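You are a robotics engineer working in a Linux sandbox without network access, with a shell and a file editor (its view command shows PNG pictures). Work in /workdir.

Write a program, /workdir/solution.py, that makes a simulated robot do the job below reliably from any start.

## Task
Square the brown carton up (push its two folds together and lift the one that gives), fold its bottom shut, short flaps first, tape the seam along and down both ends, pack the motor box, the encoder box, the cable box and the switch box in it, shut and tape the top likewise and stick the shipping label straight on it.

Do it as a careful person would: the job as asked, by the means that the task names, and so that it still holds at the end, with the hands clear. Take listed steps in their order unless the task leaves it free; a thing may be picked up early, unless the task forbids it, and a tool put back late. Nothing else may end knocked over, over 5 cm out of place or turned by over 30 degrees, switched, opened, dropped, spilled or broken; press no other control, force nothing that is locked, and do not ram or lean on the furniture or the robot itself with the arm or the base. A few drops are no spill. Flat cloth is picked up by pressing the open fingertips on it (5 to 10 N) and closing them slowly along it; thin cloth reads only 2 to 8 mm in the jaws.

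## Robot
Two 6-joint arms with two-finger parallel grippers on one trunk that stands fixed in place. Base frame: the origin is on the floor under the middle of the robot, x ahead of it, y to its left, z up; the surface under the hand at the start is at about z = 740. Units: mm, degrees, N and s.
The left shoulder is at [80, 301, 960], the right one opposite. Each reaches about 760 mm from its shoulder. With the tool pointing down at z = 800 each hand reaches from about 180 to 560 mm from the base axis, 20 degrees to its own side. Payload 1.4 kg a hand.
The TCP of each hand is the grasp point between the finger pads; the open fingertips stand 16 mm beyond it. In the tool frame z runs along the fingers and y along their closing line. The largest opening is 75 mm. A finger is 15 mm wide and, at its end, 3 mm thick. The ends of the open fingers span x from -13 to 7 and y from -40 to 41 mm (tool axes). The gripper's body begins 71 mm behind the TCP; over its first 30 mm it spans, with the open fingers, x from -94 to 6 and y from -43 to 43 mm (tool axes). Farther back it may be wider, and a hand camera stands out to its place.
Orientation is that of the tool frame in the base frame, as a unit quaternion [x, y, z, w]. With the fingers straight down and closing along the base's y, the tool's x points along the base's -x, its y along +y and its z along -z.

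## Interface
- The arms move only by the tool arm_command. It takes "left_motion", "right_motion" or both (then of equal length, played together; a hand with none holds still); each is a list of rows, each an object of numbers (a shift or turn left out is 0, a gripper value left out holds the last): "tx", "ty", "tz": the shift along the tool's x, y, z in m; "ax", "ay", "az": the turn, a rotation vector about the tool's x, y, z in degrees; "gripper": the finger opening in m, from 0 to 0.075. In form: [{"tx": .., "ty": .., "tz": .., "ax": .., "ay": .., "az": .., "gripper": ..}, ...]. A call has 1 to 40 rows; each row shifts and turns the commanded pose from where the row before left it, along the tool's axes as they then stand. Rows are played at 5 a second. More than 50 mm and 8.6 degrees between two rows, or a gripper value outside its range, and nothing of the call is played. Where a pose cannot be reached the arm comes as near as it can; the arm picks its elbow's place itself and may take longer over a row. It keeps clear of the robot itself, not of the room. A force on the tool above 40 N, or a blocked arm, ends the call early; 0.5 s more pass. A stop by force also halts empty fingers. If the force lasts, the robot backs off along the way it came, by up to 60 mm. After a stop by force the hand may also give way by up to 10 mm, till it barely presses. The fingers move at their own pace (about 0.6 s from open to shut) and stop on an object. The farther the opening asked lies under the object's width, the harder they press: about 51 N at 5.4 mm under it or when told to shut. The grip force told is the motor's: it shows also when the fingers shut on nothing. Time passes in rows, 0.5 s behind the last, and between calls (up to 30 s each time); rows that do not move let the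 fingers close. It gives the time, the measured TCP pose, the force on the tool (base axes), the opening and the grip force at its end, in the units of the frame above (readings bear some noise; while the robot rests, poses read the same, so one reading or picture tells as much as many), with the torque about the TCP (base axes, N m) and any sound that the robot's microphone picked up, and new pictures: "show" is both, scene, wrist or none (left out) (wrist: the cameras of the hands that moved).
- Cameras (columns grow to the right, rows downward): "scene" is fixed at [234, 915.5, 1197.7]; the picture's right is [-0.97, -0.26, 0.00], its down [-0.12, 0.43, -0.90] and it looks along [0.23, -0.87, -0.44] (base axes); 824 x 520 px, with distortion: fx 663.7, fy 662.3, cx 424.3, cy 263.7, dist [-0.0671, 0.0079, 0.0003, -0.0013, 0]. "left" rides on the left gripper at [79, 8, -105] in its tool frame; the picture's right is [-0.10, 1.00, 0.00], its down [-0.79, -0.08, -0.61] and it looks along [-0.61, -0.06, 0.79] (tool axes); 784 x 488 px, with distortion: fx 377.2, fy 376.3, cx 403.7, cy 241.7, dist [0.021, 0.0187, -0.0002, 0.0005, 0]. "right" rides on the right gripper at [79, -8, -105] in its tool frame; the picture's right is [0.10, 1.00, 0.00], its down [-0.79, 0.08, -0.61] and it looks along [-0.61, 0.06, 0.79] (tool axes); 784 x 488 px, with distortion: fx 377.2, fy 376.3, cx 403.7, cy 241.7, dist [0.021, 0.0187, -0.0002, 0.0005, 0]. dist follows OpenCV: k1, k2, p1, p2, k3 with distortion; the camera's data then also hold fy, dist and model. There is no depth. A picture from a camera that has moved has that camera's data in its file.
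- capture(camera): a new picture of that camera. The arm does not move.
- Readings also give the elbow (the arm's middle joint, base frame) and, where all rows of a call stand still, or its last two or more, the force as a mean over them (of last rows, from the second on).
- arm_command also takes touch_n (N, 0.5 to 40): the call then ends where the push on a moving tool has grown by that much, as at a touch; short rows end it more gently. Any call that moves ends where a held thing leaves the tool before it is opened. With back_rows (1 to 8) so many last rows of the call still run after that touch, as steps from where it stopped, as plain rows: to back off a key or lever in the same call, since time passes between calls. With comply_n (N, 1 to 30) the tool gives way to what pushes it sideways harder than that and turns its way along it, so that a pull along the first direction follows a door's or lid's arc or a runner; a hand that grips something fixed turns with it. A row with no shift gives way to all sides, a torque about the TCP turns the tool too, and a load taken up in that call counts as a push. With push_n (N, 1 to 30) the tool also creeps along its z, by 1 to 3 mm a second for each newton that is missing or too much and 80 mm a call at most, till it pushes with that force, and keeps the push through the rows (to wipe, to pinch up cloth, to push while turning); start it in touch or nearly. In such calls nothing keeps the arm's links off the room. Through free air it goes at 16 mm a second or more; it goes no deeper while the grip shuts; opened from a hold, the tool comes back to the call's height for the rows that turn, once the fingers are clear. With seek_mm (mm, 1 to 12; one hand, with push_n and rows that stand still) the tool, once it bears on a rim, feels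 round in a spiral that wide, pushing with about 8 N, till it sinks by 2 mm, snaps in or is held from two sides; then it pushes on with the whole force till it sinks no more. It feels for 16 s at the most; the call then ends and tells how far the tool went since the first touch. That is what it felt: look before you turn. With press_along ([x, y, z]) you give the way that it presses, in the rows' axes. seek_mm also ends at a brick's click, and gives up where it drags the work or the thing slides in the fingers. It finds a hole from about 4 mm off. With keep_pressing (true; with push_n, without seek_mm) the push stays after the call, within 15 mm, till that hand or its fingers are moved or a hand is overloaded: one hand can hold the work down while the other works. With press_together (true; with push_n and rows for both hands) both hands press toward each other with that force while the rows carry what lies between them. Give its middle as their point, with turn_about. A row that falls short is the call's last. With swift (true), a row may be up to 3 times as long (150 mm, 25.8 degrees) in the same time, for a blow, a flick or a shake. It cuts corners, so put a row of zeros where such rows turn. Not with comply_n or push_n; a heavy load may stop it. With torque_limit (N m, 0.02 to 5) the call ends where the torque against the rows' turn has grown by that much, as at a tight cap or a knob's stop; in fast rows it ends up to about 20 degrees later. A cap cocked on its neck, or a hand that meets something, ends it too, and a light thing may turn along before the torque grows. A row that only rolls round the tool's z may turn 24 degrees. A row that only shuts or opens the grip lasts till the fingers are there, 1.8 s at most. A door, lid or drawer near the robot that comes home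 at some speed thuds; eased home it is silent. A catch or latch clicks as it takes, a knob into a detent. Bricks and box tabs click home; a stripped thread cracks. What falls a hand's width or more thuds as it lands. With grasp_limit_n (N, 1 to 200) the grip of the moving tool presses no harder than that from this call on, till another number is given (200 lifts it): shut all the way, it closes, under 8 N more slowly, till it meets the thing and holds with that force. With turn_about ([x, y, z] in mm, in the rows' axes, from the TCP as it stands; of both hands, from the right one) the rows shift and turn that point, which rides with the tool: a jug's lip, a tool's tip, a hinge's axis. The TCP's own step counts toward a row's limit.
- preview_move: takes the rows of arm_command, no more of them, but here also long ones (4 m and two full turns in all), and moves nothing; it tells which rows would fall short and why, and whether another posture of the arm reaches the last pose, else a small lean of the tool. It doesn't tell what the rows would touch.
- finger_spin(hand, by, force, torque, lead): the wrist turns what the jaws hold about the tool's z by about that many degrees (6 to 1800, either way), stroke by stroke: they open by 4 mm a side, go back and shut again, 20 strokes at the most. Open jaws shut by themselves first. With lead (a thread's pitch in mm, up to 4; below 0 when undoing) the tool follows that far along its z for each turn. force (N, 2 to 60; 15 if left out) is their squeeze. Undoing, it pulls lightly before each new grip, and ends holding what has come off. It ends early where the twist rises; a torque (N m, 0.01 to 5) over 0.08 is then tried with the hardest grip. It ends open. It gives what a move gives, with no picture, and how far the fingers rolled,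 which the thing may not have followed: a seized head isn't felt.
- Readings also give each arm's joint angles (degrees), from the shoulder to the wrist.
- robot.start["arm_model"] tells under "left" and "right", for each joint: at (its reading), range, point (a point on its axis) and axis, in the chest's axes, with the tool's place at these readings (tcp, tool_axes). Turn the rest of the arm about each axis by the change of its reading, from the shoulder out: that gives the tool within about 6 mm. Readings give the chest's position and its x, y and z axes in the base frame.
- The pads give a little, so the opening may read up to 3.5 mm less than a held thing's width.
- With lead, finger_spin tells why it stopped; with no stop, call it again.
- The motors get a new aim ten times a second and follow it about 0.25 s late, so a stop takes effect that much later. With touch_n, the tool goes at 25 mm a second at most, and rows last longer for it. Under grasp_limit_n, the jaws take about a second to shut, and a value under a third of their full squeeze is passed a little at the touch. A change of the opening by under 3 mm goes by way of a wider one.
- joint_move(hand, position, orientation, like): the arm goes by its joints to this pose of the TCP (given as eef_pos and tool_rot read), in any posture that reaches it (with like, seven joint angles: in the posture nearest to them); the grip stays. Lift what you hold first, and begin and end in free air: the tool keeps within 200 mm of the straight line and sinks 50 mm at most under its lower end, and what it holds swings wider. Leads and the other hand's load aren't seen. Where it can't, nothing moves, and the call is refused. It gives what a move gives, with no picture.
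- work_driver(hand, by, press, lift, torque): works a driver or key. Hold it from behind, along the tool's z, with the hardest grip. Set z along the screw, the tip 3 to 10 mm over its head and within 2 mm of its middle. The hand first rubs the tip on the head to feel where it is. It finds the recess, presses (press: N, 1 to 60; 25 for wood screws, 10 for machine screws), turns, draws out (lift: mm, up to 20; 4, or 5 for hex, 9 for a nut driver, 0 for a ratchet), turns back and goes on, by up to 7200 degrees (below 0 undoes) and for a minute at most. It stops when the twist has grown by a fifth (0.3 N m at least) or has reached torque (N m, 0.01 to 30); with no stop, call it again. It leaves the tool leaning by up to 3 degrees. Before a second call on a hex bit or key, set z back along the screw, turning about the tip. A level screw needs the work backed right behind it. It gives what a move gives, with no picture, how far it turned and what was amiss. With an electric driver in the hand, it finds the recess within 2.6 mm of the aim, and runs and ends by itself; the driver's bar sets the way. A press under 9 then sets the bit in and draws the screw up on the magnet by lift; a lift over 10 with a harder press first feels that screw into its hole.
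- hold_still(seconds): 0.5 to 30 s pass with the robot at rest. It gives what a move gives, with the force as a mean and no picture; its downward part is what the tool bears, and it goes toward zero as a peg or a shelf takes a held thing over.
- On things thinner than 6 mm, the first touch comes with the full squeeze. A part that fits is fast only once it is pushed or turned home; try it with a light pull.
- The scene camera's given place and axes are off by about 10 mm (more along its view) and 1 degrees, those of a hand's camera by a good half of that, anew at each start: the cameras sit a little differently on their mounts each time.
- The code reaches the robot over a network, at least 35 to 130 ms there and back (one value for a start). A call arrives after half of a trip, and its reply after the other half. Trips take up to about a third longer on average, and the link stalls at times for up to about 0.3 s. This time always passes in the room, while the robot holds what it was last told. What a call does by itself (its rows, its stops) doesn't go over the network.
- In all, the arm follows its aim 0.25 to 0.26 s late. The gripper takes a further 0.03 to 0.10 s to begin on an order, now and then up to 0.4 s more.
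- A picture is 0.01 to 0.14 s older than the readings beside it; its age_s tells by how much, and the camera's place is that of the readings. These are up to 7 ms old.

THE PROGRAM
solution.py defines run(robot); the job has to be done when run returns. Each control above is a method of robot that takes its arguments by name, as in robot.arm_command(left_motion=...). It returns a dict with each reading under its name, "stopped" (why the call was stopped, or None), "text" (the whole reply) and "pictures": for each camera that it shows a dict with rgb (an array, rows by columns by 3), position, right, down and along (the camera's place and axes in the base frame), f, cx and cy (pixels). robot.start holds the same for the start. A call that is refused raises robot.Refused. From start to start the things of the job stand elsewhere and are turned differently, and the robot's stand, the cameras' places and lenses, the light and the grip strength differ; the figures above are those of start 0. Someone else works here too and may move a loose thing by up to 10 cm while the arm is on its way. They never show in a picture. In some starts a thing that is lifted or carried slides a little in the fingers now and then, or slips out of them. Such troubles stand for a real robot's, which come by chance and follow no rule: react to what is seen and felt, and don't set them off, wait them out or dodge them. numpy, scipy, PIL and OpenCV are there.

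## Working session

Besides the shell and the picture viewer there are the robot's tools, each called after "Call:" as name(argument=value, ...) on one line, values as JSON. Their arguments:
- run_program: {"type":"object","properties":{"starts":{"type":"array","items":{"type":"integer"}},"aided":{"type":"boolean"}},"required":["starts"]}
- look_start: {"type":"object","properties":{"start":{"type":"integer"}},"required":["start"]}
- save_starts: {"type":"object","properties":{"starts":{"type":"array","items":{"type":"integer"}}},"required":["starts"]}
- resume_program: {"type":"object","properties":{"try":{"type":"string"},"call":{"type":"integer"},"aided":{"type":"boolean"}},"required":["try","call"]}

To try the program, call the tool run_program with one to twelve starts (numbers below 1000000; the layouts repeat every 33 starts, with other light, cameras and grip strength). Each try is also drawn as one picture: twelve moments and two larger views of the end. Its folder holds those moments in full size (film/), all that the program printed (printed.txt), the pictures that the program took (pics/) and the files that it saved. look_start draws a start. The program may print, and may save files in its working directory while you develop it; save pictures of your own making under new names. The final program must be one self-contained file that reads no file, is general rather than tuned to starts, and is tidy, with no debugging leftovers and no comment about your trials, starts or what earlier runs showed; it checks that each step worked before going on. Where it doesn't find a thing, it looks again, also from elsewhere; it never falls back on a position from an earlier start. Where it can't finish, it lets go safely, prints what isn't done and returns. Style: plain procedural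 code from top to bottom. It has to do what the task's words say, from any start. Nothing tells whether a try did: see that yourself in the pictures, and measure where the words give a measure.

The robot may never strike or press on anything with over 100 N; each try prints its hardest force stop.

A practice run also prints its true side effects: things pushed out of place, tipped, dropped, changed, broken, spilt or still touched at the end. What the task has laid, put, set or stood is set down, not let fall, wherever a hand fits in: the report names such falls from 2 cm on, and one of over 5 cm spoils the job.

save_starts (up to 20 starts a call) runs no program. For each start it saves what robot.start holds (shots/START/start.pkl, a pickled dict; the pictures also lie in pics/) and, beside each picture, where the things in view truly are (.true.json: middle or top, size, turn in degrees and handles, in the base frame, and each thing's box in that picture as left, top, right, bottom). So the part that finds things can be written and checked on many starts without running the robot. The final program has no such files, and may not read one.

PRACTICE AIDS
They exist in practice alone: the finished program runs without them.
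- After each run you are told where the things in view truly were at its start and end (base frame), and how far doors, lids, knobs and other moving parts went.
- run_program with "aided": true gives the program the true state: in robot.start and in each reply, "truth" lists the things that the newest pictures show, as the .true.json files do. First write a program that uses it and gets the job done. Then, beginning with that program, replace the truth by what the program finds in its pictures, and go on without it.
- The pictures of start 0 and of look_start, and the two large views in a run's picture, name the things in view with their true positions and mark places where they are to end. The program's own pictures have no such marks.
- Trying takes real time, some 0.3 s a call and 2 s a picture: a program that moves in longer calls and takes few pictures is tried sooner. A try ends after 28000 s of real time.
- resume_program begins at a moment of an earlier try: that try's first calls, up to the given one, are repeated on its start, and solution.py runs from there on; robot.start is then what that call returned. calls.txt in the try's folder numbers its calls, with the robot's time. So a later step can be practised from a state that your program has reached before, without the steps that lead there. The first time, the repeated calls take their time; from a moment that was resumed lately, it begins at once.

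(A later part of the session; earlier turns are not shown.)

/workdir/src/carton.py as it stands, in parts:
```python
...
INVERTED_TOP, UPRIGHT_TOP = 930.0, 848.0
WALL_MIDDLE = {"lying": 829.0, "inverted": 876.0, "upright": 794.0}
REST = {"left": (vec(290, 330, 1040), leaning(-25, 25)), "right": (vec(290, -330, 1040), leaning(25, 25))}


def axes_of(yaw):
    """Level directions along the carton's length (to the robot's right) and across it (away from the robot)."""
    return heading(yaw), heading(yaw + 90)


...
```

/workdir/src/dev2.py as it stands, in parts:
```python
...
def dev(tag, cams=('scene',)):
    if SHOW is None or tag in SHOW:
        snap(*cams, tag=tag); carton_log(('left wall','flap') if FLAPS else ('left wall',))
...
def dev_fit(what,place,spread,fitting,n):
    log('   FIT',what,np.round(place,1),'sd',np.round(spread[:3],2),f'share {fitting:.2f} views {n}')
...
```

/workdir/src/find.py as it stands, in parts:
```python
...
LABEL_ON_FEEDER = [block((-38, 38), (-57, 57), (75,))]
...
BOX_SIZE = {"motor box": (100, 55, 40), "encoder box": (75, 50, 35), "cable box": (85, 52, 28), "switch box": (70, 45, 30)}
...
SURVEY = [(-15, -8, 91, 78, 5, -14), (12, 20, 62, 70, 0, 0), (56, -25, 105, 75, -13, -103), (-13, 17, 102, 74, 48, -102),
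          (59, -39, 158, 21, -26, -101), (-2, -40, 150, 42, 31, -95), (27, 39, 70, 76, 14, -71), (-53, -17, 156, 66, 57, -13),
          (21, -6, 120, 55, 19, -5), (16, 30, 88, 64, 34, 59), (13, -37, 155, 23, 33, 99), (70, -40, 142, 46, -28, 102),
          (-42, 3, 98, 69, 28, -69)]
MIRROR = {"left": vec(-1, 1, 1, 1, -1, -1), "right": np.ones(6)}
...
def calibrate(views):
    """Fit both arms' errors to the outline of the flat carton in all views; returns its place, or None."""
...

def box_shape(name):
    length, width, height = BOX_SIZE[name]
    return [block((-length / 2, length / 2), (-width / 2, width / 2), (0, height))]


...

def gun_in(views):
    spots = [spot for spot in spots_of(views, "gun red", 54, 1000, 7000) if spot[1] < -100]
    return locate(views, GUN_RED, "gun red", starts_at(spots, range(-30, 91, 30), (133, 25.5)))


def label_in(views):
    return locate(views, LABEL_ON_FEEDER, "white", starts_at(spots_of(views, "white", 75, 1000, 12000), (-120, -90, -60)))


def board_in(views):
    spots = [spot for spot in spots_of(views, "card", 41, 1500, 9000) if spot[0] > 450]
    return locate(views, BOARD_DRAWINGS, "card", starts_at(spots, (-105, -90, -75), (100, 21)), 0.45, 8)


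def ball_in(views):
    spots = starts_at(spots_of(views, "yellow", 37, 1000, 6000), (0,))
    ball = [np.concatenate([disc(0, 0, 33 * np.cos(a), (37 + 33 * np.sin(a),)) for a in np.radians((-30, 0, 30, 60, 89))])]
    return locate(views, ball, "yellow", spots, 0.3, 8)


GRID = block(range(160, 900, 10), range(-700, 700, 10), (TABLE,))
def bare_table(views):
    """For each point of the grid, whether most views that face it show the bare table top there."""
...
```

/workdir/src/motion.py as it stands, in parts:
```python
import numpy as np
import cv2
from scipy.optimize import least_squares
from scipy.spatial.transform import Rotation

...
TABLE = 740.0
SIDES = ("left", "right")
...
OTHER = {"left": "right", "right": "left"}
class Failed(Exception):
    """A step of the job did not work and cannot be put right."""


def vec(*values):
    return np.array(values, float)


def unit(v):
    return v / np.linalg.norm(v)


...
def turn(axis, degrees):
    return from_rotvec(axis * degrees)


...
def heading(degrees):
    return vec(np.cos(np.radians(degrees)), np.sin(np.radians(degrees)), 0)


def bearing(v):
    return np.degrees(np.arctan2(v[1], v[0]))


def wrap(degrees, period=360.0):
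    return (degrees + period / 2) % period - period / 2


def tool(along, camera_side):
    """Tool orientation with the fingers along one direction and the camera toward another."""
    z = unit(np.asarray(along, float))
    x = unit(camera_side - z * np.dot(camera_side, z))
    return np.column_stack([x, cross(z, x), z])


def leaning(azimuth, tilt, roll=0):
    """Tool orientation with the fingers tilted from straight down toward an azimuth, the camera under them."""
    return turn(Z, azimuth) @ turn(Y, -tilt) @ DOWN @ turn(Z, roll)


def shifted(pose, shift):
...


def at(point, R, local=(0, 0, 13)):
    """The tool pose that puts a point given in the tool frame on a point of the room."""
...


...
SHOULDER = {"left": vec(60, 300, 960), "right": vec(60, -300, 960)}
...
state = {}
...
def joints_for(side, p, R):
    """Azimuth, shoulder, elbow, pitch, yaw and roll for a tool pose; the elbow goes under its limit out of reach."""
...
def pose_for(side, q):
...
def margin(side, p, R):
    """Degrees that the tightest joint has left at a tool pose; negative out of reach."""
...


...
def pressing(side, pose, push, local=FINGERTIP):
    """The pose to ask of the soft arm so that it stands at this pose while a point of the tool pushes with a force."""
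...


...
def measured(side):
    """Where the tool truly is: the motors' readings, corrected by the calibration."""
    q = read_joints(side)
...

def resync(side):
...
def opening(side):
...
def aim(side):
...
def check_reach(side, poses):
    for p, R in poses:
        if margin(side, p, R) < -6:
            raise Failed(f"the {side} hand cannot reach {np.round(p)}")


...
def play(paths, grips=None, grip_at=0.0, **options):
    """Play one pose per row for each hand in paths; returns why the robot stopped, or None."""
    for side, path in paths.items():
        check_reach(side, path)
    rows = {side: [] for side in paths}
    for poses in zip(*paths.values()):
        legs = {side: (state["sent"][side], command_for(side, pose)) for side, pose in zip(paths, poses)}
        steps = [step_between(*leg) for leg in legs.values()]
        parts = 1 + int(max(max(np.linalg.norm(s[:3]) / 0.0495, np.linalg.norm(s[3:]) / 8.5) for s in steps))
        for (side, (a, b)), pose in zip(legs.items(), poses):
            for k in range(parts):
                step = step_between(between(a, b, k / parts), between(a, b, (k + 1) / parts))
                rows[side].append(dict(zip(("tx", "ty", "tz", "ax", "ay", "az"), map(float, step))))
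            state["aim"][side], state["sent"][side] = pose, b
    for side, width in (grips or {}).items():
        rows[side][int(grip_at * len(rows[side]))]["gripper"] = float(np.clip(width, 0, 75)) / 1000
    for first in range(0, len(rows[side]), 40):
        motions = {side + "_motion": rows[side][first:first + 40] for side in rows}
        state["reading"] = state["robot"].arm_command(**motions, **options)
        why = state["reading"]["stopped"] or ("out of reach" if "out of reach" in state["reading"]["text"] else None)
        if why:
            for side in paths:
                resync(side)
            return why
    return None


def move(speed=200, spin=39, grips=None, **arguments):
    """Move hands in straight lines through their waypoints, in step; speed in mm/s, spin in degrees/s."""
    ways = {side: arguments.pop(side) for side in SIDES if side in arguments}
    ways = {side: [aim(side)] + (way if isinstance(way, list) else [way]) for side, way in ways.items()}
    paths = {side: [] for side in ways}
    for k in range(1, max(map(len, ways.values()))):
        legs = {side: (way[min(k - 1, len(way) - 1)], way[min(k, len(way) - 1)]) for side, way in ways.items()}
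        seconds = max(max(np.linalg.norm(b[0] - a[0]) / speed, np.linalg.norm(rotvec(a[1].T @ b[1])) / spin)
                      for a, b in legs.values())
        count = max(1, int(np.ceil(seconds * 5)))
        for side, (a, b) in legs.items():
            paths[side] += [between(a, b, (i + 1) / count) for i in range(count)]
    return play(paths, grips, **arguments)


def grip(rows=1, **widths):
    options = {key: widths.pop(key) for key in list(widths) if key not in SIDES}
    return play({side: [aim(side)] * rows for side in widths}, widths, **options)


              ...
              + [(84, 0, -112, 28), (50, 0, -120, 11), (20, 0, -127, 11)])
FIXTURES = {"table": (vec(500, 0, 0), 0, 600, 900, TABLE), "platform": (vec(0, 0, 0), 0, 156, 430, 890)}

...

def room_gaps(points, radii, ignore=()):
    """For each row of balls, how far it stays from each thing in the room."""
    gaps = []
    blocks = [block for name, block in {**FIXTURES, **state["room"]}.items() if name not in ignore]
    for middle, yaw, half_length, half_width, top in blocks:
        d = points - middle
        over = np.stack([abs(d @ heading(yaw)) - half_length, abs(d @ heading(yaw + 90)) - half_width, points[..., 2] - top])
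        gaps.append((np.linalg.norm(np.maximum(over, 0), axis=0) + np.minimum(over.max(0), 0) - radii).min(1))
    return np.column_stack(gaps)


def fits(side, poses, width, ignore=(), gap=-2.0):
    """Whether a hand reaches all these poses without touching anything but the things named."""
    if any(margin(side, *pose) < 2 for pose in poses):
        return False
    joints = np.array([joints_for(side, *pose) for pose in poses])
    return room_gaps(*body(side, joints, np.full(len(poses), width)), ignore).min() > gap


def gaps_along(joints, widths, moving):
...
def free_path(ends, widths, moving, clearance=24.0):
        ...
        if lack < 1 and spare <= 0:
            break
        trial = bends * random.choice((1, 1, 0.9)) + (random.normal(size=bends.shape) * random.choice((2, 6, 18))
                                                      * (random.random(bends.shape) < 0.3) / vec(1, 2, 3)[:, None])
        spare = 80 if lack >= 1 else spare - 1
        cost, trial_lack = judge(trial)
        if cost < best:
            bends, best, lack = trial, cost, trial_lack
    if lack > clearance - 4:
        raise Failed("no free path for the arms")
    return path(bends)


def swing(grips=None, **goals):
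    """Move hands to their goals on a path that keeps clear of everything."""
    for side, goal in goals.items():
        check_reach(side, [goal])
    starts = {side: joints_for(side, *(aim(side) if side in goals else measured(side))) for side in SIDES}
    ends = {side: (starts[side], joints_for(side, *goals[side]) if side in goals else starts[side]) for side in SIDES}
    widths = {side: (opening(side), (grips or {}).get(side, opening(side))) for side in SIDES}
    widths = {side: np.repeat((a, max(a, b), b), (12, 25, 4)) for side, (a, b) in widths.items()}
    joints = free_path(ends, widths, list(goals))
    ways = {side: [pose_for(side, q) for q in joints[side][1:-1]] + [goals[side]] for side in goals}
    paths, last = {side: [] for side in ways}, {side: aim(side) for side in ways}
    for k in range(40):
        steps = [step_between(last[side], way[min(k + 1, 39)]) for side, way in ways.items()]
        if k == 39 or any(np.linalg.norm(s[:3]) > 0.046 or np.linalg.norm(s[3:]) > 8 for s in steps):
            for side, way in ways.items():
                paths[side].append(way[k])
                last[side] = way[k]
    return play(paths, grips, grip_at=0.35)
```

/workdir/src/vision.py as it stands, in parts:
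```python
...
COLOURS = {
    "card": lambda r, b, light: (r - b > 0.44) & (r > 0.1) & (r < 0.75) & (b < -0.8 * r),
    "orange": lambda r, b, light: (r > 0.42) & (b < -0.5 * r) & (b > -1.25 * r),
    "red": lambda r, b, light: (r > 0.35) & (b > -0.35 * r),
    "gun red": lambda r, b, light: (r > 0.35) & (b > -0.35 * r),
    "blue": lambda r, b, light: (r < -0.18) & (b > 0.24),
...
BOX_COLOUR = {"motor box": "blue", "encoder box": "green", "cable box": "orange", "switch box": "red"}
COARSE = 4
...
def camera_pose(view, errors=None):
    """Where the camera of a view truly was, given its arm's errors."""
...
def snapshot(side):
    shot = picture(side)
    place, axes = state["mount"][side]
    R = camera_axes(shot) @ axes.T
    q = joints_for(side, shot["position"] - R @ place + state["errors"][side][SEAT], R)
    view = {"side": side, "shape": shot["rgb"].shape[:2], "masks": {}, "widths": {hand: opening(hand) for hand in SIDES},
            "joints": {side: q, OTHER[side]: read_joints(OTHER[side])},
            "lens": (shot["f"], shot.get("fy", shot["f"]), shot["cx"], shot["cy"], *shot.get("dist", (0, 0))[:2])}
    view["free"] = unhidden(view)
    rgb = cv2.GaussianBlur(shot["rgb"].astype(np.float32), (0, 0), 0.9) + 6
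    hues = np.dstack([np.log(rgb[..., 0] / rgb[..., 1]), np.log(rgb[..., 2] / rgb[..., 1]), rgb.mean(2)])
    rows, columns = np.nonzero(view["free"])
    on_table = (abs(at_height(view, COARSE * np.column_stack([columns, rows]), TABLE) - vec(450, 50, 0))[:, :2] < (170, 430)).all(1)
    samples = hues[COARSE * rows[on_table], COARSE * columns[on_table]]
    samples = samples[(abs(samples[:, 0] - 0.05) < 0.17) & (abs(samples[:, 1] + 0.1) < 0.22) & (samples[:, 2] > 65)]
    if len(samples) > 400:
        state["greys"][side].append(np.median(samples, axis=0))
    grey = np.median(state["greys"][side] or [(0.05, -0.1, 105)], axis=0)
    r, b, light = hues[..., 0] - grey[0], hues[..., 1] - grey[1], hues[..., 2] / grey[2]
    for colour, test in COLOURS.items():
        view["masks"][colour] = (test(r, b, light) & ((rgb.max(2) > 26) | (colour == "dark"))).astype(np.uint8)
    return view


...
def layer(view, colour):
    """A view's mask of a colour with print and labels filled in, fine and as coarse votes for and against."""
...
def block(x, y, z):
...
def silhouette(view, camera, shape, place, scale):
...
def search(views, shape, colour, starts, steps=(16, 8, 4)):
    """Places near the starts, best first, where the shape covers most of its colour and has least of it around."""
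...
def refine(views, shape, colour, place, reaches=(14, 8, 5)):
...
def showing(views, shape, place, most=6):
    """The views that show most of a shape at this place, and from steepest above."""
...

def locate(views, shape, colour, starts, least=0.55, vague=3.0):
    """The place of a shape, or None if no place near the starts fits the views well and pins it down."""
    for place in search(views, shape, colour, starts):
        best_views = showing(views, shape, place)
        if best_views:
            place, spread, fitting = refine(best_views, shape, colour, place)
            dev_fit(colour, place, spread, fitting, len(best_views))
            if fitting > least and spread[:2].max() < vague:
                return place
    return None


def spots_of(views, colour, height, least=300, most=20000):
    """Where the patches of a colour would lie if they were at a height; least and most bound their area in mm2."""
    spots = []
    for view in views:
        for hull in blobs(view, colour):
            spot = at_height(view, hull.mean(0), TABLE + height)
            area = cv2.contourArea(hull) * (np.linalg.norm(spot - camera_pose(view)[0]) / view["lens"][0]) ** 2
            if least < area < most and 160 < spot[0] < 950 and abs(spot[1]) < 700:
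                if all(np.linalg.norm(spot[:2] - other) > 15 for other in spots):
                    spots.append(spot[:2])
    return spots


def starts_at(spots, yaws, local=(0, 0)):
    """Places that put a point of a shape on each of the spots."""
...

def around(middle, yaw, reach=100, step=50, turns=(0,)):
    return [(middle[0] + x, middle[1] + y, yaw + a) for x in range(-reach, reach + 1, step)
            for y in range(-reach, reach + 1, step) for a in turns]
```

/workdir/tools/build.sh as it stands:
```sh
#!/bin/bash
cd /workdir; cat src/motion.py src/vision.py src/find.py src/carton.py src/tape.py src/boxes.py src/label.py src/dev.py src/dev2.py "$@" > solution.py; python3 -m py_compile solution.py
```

```bash
cd /workdir; python3 - <<'E'
import re
def edit(f,*pairs):
    s=open(f).read()
    for a,b in pairs:
        assert a in s,(f,a[:60]); s=s.replace(a,b)
    open(f,'w').write(s)
def section(f,a,b): s=open(f).read(); return s[s.index(a):s.index(b) if b else None]
edit('src/motion.py',
('"""A step of the job did not work and cannot be put right."""','"""A step of the job did not work."""'),
('"""Play one pose per row for each hand in paths; returns why the robot stopped, or None."""','"""Play one pose per row for each hand in paths."""'),
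('''        why = state["reading"]["stopped"] or ("out of reach" if "out of reach" in state["reading"]["text"] else None)
        if why:
            for side in paths:
                resync(side)
            return why
    return None
''','''        why = state["reading"]["stopped"] or ("out of reach" if "out of reach" in state["reading"]["text"] else None)
        if why:
            for side in paths:
                resync(side)
            raise Failed(f"a move was stopped ({why})")
'''),
('    return play(paths, grips, **arguments)','    play(paths, grips, **arguments)'),
('    return play({side: [aim(side)] * rows','    play({side: [aim(side)] * rows'),
('    return play(paths, grips, grip_at=0.35)','''    play(paths, grips, grip_at=0.35)


def rest(*sides):
    swing(**{side: REST[side] for side in sides or SIDES})


def get_clear():
    """Draw both hands back and up from whatever they may touch."""
    for side in SIDES:
        resync(side)
    for back, up in ((25, 10), (25, 45), (0, 60)):
        for side in SIDES:
            p, R = aim(side)
            pose = p - back * (not state["carried"][side]) * R[:, 2] + up * Z, R
            if p[2] < 1040 and margin(side, *pose) > 0:
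                with suppress(Failed):
                    move(speed=120, **{side: pose})
    for side in SIDES:
        with suppress(Failed):
            rest(side)'''),
('import numpy as np\nimport cv2\nfrom scipy.optimize import least_squares\n','from contextlib import suppress\n\nimport cv2\nimport numpy as np\n'),
('def vec(*values):','def require(condition, trouble):\n    if not condition:\n        raise Failed(trouble)\n\n\ndef vec(*values):'),
('''        if margin(side, p, R) < -6:
            raise Failed(f"the {side} hand cannot reach {np.round(p)}")''','''        require(margin(side, p, R) > -6, f"the {side} hand cannot reach {np.round(p)}")'''),
('''    if lack > clearance - 4:
        raise Failed("no free path for the arms")''','''    require(lack < clearance - 4, "no free path for the arms")'''),
(section('src/motion.py','def room_gaps','def fits'),'''def gaps_to(blocks, points, radii):
    """For each row of balls, how far it stays from each block (middle, yaw, half length, half width, top)."""
    gaps = []
    for middle, yaw, half_length, half_width, top in blocks:
        d = points - middle
        over = np.stack([abs(d @ heading(yaw)) - half_length, abs(d @ heading(yaw + 90)) - half_width, points[..., 2] - top])
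        gaps.append((np.linalg.norm(np.maximum(over, 0), axis=0) + np.minimum(over.max(0), 0) - radii).min(1))
    return np.column_stack(gaps)


def room_gaps(points, radii, ignore=()):
    return gaps_to([block for name, block in {**FIXTURES, **state["room"]}.items() if name not in ignore], points, radii)


'''),
('FIXTURES = {','REST = {"left": (vec(290, 330, 1040), leaning(-25, 25)), "right": (vec(290, -330, 1040), leaning(25, 25))}\nFIXTURES = {'),
)
edit('src/vision.py',
(section('src/vision.py','def locate(','def spots_of'),'''def best_fit(views, shape, colour, starts, vague=3.0):
    """The share of a shape's outline that fits the views at its best place near the starts, and that place."""
    best = 0.0, None
    for place in search(views, shape, colour, starts)[:3]:
        best_views = showing(views, shape, place)
        if best_views and best[0] < 0.6:
            place, spread, fitting = refine(best_views, shape, colour, place)
            dev_fit(colour, place, spread, fitting, len(best_views))
            if fitting > best[0] and spread[:2].max() < vague:
                best = fitting, place
    return best


def locate(views, shape, colour, starts, least=0.55, vague=3.0):
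    fitting, place = best_fit(views, shape, colour, starts, vague)
    return place if fitting > least else None


def coverage(views, shape, place, colour, but=()):
    """The share of a shape's visible silhouette, apart from another shape's, that has a colour."""
    votes = np.concatenate([layer(view, colour)[1][view["free"] & (
        silhouette(view, camera_pose(view), shape, place, COARSE) > silhouette(view, camera_pose(view), but, place, COARSE))]
        for view in views])
    return (votes > 0).sum() / max(len(votes), 1)


'''),
('def around(middle','def on_table(place):\n    return vec(place[0], place[1], TABLE), place[2]\n\n\ndef around(middle'),
('    on_table = (abs(at_height','    middling = (abs(at_height'),('rows[on_table], COARSE * columns[on_table]','rows[middling], COARSE * columns[middling]'),
('''    for colour, test in COLOURS.items():''','''    view["warmth"] = (r - b).astype(np.float16)
    for colour, test in COLOURS.items():'''),
)
open('src/vision.py','a').write('''

# ---------------------------------------------------------------- looking

def look_pose(side, target, distance, azimuth, elevation, roll=0.0):
    """The tool pose from which the camera sees a target just beyond the fingers."""
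    d = np.cos(np.radians(elevation)) * heading(azimuth) - np.sin(np.radians(elevation)) * Z
    return at(target - distance * d, turn(d, roll) @ tool(d, -Z) @ turn(Y, 26), state["mount"][side][0])


def look_at(side, target, distance, azimuth, elevation):
    """Take a view of a target from the free pose that is nearest to the one wished for."""
    options = [(abs(more) / 6 + abs(aside) / 3 + abs(steep - elevation) + abs(roll) / 5, distance + more, azimuth + aside, steep, roll)
               for more in (-100, -50, 0, 50, 120, 200) for aside in range(-60, 61, 15) for steep in range(30, 86, 8) for roll in (0, 25, -25)]
    for _, *option in sorted(options):
        pose = look_pose(side, target, *option)
        if margin(side, *pose) > 8:
            joints = {side: joints_for(side, *pose)[None], OTHER[side]: joints_for(OTHER[side], *measured(OTHER[side]))[None]}
            if gaps_along(joints, dict.fromkeys(SIDES, vec(75)), [side]).min() > 25:
                swing(**{side: pose}, grips={} if state["carried"][side] else {side: 75})
                return snapshot(side)
    raise Failed(f"the {side} hand has no room to look from")


def find(what, side, targets, distance, place_in):
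    """Look at the targets, then at the first one from other sides, till place_in finds a place in the views."""
    views = []
    for target, more, aside, elevation in ([(targets[0], 0, 0, 62)] + [(target, 100, 0, 54) for target in targets[1:]]
                                           + [(targets[0], 100, aside, 54) for aside in (40, -40)]):
        views.append(look_at(side, target, distance + more, bearing(target - SHOULDER[side]) + aside, elevation))
        place = place_in(views)
        if place is not None:
            return place
    raise Failed(f"the {what} is nowhere to be seen")
''')
edit('src/find.py',
(section('src/find.py','def box_shape','def gun_in'),'''def box_shape(size):
    return [block((-size[0] / 2, size[0] / 2), (-size[1] / 2, size[1] / 2), (0, size[2]))]


def box_in(views, name):
    """A box's place; it is noted whether it lies on its base or on its side."""
    length, width, height = BOX_SIZE[name]
    starts = starts_at([spot for spot in spots_of(views, BOX_COLOUR[name], height / 2) if spot[1] > -200], (0, 45, 90, 135))
    fitting, place = best_fit(views, box_shape(BOX_SIZE[name]), BOX_COLOUR[name], starts)
    state["size"][name] = BOX_SIZE[name]
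    if fitting < 0.7:
        on_side, other_place = best_fit(views, box_shape((length, height, width)), BOX_COLOUR[name], starts)
        if on_side > fitting + 0.2:
            fitting, place, state["size"][name] = on_side, other_place, (length, height, width)
    return place if fitting > 0.5 else None


'''),
('starts_at(spots, range(-30, 91, 30), (133, 25.5)))','starts_at(spots, range(-30, 91, 30), (133, 25.5)), 0.45)'),
)
open('src/find.py','a').write('''

def is_table(spot):
    return state["table"][np.linalg.norm(GRID - spot, axis=1) < 50].mean() > 0.85


def note_box(name, middle, yaw):
    length, width, height = state["size"][name]
    state["room"][name] = (middle, yaw, length / 2, width / 2, TABLE + height)


def note_gun(handle, yaw):
    state["gun"], frame = (handle, yaw), turn(Z, yaw)
    state["room"].update(roll=(handle + frame @ vec(133, 25, 0), yaw, 50, 50, TABLE + 58),
                         handle=(handle + frame @ vec(10, 0, 0), yaw, 72, 12, TABLE + 47),
                         roller=(handle + frame @ vec(210, -18, 0), yaw, 38, 28, TABLE + 55))


def note_label(middle, yaw):
    state["label"], state["room"]["feeder"] = (middle, yaw), (middle + 14 * heading(yaw + 90), yaw, 60, 72, TABLE + 75)


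def note_carton(middle, yaw, half_length, half_width, top):
    state["carton"], state["room"]["carton"] = (middle, yaw), (middle, yaw, half_length, half_width, top)


def find_box(name, near):
    targets = [near, vec(350, 330, TABLE), vec(600, 400, TABLE), vec(600, 120, TABLE)]
    note_box(name, *on_table(find(name, "left", targets, 330, lambda views: box_in(views, name))))


def find_gun(near):
    note_gun(*on_table(find("tape gun", "right", [near], 380, gun_in)))


def find_label(near):
    note_label(*on_table(find("label", "right", [near + 75 * Z], 260, label_in)))


def survey():
    """Look round with both hands, calibrate the arms and note where everything is."""
    state.update(size={}, room={"things": (vec(500, 0, 0), 0, 600, 900, 830), "board": (vec(900, 0, 0), 0, 345, 320, 1010)})
    views, flat = [], None
    for tilt in (0, 8):
        for q in SURVEY:
            swing(grips=dict.fromkeys(SIDES, 75), **{side: pose_for(side, (q - tilt * np.eye(6)[3]) * MIRROR[side]) for side in SIDES})
            views += [snapshot(side) for side in SIDES]
            dev_view(views[-2:], 'cal')
        flat = calibrate(views)
        if flat is not None:
            break
    require(flat is not None, "the flat carton is nowhere to be seen")
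    note_carton(*on_table(flat), 205, 136, TABLE + 12)
    for name in BOX_SIZE:
        place = box_in(views, name)
        if place is None:
            find_box(name, vec(450, 300, TABLE))
        else:
            note_box(name, *on_table(place))
    for place, note, look_again, near in ((gun_in(views), note_gun, find_gun, vec(430, -350, TABLE)),
                                          (label_in(views), note_label, find_label, vec(650, -350, TABLE))):
        if place is None:
            look_again(near)
        else:
            note(*on_table(place))
    board, ball = board_in(views), ball_in(views)
    foot, yaw = on_table(find("instruction board", "right", [vec(700, 0, 800)], 450, board_in) if board is None else board)
    del state["room"]["things"], state["room"]["board"]
    state["board"] = foot, yaw
    for front, height in ((0, 60), (30, 160), (81, 265)):
        state["room"]["board", height] = (foot + (193 + front) / 2 * heading(yaw + 90), yaw, 210, (193 - front) / 2, TABLE + height)
    if ball is not None:
        state["room"].update(dish=(on_table(ball)[0], 0, 60, 60, TABLE + 22), ball=(on_table(ball)[0], 0, 33, 33, TABLE + 70))
    state["table"] = bare_table(views) | (gaps_to(state["room"].values(), GRID[:, None], 0).min(1) < 25)
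    state["gun at first"] = state["gun"]
''')
E
cat > src/boxes.py <<'E'


# ---------------------------------------------------------------- boxes
# A grasp is the tilt of the fingers and how far the box's middle lies beyond the TCP.
# The boxes go into two stacks at the right end, which leaves the left short flap room to be bent far in.

PACKING_GRASPS = [(28, -10), (20, 14)]
OTHER_GRASPS = [(tilt, 0) for tilt in (0, 15, 28)] + [(tilt, 16) for tilt in (28, 38, 46)]
STACKED_ON = {"motor box": None, "cable box": None, "switch box": "motor box", "encoder box": "cable box"}
STACK_ALONG, STACK_ACROSS = 46, {"motor box": -34, "cable box": 35}
FLOOR = TABLE + 6
HANDY = vec(400, 330, TABLE)


def box_pose(name, middle, azimuth, grasp, lift=0.0):
    tilt, beyond = grasp
    return middle - beyond * heading(azimuth) + (max(23, state["size"][name][2] - 14) + lift) * Z, leaning(azimuth, tilt)


def box_balls(name, middle, yaw):
    length, width, height = state["size"][name]
    return np.array([middle + a * (length / 2 - 14) * heading(yaw) + b * (width / 2 - 14) * heading(yaw + 90) + height / 2 * Z
                     for a in (-1, 0, 1) for b in (-1, 1)])


def box_gap(name, middle, yaw):
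    """How far a box at this place would be from the other things."""
    return room_gaps(box_balls(name, middle, yaw)[None], 17, (name, "table")).min()


def in_the_way(name, middle, yaw, spare=0):
    return gaps_to(state["needed"], box_balls(name, middle, yaw)[None], 17).min() < spare


def can_grasp(name, middle, azimuth, grasp):
    return fits("left", [box_pose(name, middle, azimuth, grasp, lift) for lift in (0, 50)], state["size"][name][1] + 16, (name,))


def best_grasp(name, middle, yaw, grasps):
    """The first of the grasps that fits, with the way along the box in which the fingers lean; or None."""
    for grasp in grasps:
        ways = [azimuth for azimuth in (yaw, yaw + 180) if can_grasp(name, middle, azimuth, grasp)]
        if ways:
            return max(ways, key=lambda azimuth: margin("left", *box_pose(name, middle, azimuth, grasp))), grasp
    return None


def look_from_above(name, pose):
    """Look at a box from just behind the pose that is to take it; returns its place if it is still about there."""
    middle, yaw = state["room"][name][:2]
    poses = [shifted(pose, up * Z - back * pose[1][:, 2]) for up, back in ((0, 85), (25, 60), (50, 25))]
    swing(left=next((pose for pose in poses if fits("left", [pose], 75, gap=10)), poses[-1]), grips={"left": 75})
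    view = snapshot("left")
    dev_view([view], 'hover')
    place = locate([view], box_shape(state["size"][name]), BOX_COLOUR[name], around(middle, yaw, 20, 20), 0.45, 5)
    if place is None:
        find_box(name, middle)
    else:
        note_box(name, *on_table(place))
    now, turned = state["room"][name][0], wrap(state["room"][name][1] - yaw, 180)
    return (now, turned) if np.linalg.norm(now - middle) < 12 and abs(turned) < 10 else None


def pick_box(name, azimuth, grasp):
    """Take a box up; False if it has moved, so that the grasp has to be chosen anew."""
    seen = look_from_above(name, box_pose(name, state["room"][name][0], azimuth, grasp))
    if seen is None:
        return False
    middle, azimuth, width = seen[0], azimuth + seen[1], state["size"][name][1]
    move(left=box_pose(name, middle, azimuth, grasp, 45), grips={"left": min(75, width + 24)})
    move(speed=90, left=box_pose(name, middle, azimuth, grasp))
    require(abs(measured("left")[0][2] - aim("left")[0][2]) < 13, f"the fingers came down on the {name}")
    grip(left=width - 8)
    dev('grasped')
    require(abs(opening("left") - width + 0.8) < 4, f"the fingers missed the {name}")
    p, R = aim("left")
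    state["carried"]["left"] = [(*R.T @ (ball - p), 18) for ball in box_balls(name, middle, azimuth)]
    state["box"] = name, middle, azimuth, grasp
    del state["room"][name]
    move(speed=120, left=box_pose(name, middle, azimuth, grasp, 50))
    return True


def holds_box():
    return state["box"] is not None and opening("left") > state["size"][state["box"][0]][1] - 5


def let_go_of_box(name):
    require(holds_box(), f"the {name} slipped out of the fingers")
    state["carried"]["left"], state["box"] = [], None
    grip(left=state["size"][name][1] + 11)


def set_box_down(name, middle, azimuth, grasp):
    swing(left=box_pose(name, middle, azimuth, grasp, 50))
    move(speed=90, left=box_pose(name, middle, azimuth, grasp, -2))
    let_go_of_box(name)
    note_box(name, middle, azimuth)
    move(speed=120, left=box_pose(name, middle, azimuth, grasp, 50))


def drag_pose(name, middle, roll, lift=0.0):
    """The closed fingertips on a box's top, tilted no more than the distance calls for."""
    out = middle - SHOULDER["left"]
    tilt = np.interp(np.hypot(*out[:2]), (430, 600, 730), (10, 42, 66))
    R = leaning(bearing(out), tilt, roll)
    return at(middle + (state["size"][name][2] + lift) * Z, R, (5 if R[2, 0] < 0 else -11, 0, 15))


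def drag_box(name, goal, roll):
    seen = look_from_above(name, drag_pose(name, state["room"][name][0], roll, 10))
    if seen is None:
        return
    middle, yaw = state["room"][name][:2]
    way = unit(goal - middle)

    def on_top(t, lift=0.0, push=0.0, pull=0.0):
        return pressing("left", drag_pose(name, middle + t * (goal - middle) - 11 * way, roll, lift), pull * way - push * Z)

    move(left=on_top(0, 35), grips={"left": 0})
    move(speed=60, left=[on_top(0, -6), on_top(0, 0, 7)])
    move(speed=80, left=[on_top(t, 0, 7, 3.5) for t in np.linspace(0.1, 1, 6)])
    dev('dragged')
    move(speed=120, left=[on_top(1), on_top(1, 35)])
    note_box(name, goal, yaw)
    find_box(name, goal)


def parking_place(name, grasp):
    """A free place out of the way where a box can be set down with this grasp and later be taken up for packing."""
    spots = [vec(x, y, TABLE) for x in range(225, 620, 25) for y in range(200, 560, 25)]
    for spot in sorted(filter(is_table, spots), key=lambda spot: np.linalg.norm(spot - HANDY)):
        for way in (0, -30, 30, -60, 60, -90, 90):
            if (box_gap(name, spot, way) > 26 and not in_the_way(name, spot, way, 6) and can_grasp(name, spot, way, grasp)
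                    and best_grasp(name, spot, way, PACKING_GRASPS)):
                return spot, way
    return None


def dragging_goal(name):
    """Where a box can be dragged to in a straight line, nearer to the left hand, and with which roll of the hand."""
    middle, yaw = state["room"][name][:2]
    goals = [middle + length * heading(way) for way in range(0, 360, 15) for length in range(40, 241, 25)]
    goals = [goal for goal in goals if np.linalg.norm(goal - HANDY) < np.linalg.norm(middle - HANDY) - 25]
    least = min(box_gap(name, middle, yaw) - 1, 10)
    for goal in sorted(goals, key=lambda goal: np.linalg.norm(goal - HANDY) + 0.5 * np.linalg.norm(goal - middle)):
        way = [middle + t * (goal - middle) for t in np.linspace(0, 1, 9)]
        if box_gap(name, goal, yaw) > 20 and is_table(goal) and all(box_gap(name, place, yaw) > least for place in way):
            for roll in (0, 50, -50, 90, -90):
                if fits("left", [drag_pose(name, place, roll) for place in way], 0, (name,), 6):
                    return goal, roll
    return None


def bring_nearer(name):
    """Carry a box to a parking place, or else drag it on; False if neither is possible."""
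    for grasp in OTHER_GRASPS:
        taking = best_grasp(name, *state["room"][name][:2], [grasp])
        parking = taking and parking_place(name, grasp)
        if parking:
            if pick_box(name, *taking):
                set_box_down(name, *parking, grasp)
            return True
    dragging = dragging_goal(name)
    if dragging:
        drag_box(name, *dragging)
    return bool(dragging)


def move_a_box(names):
    """Bring one of these boxes nearer, or else another one that may be in their way."""
    def distance(name):
        return np.linalg.norm(state["room"][name][0] - HANDY)

    others = [name for name in BOX_SIZE if name in state["room"] and name not in names]
    for name in sorted(names, key=distance) + sorted(others, key=lambda name: np.linalg.norm(state["room"][name][0] - state["room"][names[0]][0])):
        if bring_nearer(name):
            return
    raise Failed(f"the {names[0]} is out of reach")


def lower_into_carton(name, grasp):
    """Lower the held box onto its stack; the hand passes the flaps' edges in the middle of the opening."""
    (middle, yaw), under = state["carton"], STACKED_ON[name]
    u, v = axes_of(yaw)
    across, floor = STACK_ACROSS[under or name], FLOOR + (state["size"][under][2] if under else 0)
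    slot = box_pose(name, middle + STACK_ALONG * u + across * v, yaw, grasp, floor - TABLE - 2)

    def in_opening(height, tilt, aside=0.0):
        return middle + (4.5 + 1.68 * tilt) * u + aside * v + (height - TABLE) * Z, leaning(yaw, tilt)

    way_in = [shifted(in_opening(985, grasp[0] + 6), -16 * u), in_opening(910, grasp[0]),
              in_opening(865, grasp[0], 0.6 * across), shifted(slot, 30 * Z), slot]
    swing(left=way_in[0])
    move(speed=110, left=way_in[1:-1])
    move(speed=60, left=slot)
    dev('in')
    require(abs(measured("left")[0][2] - slot[0][2]) < 15, f"the {name} did not go down into the carton")
    let_go_of_box(name)
    state["packed"].append(name)
    move(speed=140, left=way_in[-2::-1])


def find_boxes_again():
    """After a mishap: put back a box that is still held, and look for any that is not where it was."""
    if holds_box():
        set_box_down(*state["box"])
    elif state["box"]:
        name, middle = state["box"][:2]
        state["carried"]["left"], state["box"] = [], None
        find_box(name, middle)
E
cat > src/label.py <<'E'


# ---------------------------------------------------------------- label

LABEL_LENGTH, LABEL_BITE = 114.0, 15.0
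LABEL_ON_CARTON = [block((-57, 57), (-38, 38), (UPRIGHT_TOP - 2 - TABLE,))]
PINCH = vec(-3, 0, 15)


def take_label():
    """Pinch the end that stands out from the feeder and peel the label off."""
    find_label(state["label"][0])
    middle, yaw = state["label"]
    bite = middle + (LABEL_BITE - LABEL_LENGTH / 2) * heading(yaw + 90) + 73 * Z

    def poses(skew, tilt):
        return [at(bite - back * heading(yaw + 90 + skew) + lift * Z, leaning(yaw + 90 + skew, tilt, 90), PINCH)
                for back, lift in ((50, 60), (35, 2), (0, 0), (15, 12), (30, 42), (50, 100))]

    grasps = [(skew, tilt) for gap in (8, 0) for skew in (0, -12, 12, -24, 24) for tilt in (66, 60, 54)
              if fits("right", poses(skew, tilt), 34, ("feeder",), gap)]
    require(grasps, "the label is out of reach")
    above, before, pinching, *peeling = poses(*grasps[0])
    swing(right=above, grips={"right": 34})
    move(speed=80, right=before)
    move(speed=40, right=pinching)
    grip(2, right=0)
    move(speed=45, right=peeling)
    view = snapshot("right")
    dev_view([view], 'peeled')
    require(coverage([view], LABEL_ON_FEEDER, (*middle[:2], yaw), "white") < 0.5, "the label stayed on the feeder")
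    state["carried"]["right"] = [(-3, 0, z, 30) for z in (45, 85)]
    return pinching[1].T @ turn(Z, yaw + 90) @ turn(Y, grasps[0][1] - 66)


def dab(spot, yaw, lift=0.0, push=0.0):
    return pressing("left", at(spot + lift * Z, leaning(yaw, 30, -90), PINCH), -push * Z)


def lay_label(middle, yaw, label_in_tool):
    """Lay the label's free end on the near flap, hold it there, let go of the other end and press it all down."""
    u, v = axes_of(yaw)
    free_end = middle + (UPRIGHT_TOP - 2 - TABLE) * Z - 45 * v - (LABEL_LENGTH / 2 - 6) * u

    def held(slope, lift=0.0, back=0.0):
        reach = (LABEL_LENGTH - LABEL_BITE) * (np.cos(np.radians(slope)) * u + np.sin(np.radians(slope)) * Z)
        return at(free_end + reach + lift * Z + back * u, turn(Z, yaw + 180) @ label_in_tool.T, PINCH)

    swing(right=held(38, 25), left=dab(free_end - 30 * u, yaw, 80), grips={"left": 0})
    move(speed=50, right=[held(38), held(28), held(18), held(9)])
    move(speed=60, left=[dab(free_end + along * u, yaw, *how) for along in (12, 40) for how in ((14,), (0, 8), (0, 8), (14,))][:-1])
    state["carried"]["right"] = []
    grip(2, right=10)
    move(speed=60, right=[held(9, 0, 25), held(9, 25, 60), held(9, 60, 110)])
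    dev('label_free')
    spots = [free_end + along * u + (k % 3 - 1) * 23 * v for k, along in enumerate(range(2, 104, 7))]
    move(speed=110, left=[dab(free_end + 40 * u, yaw, 16)] + [
        dab(spot, yaw, *how) for spot in spots for how in ((16,), (0, 8), (0, 8), (0, 8), (16,))] + [dab(spots[-1], yaw, 70)])
E
```

```text
(no output)
```

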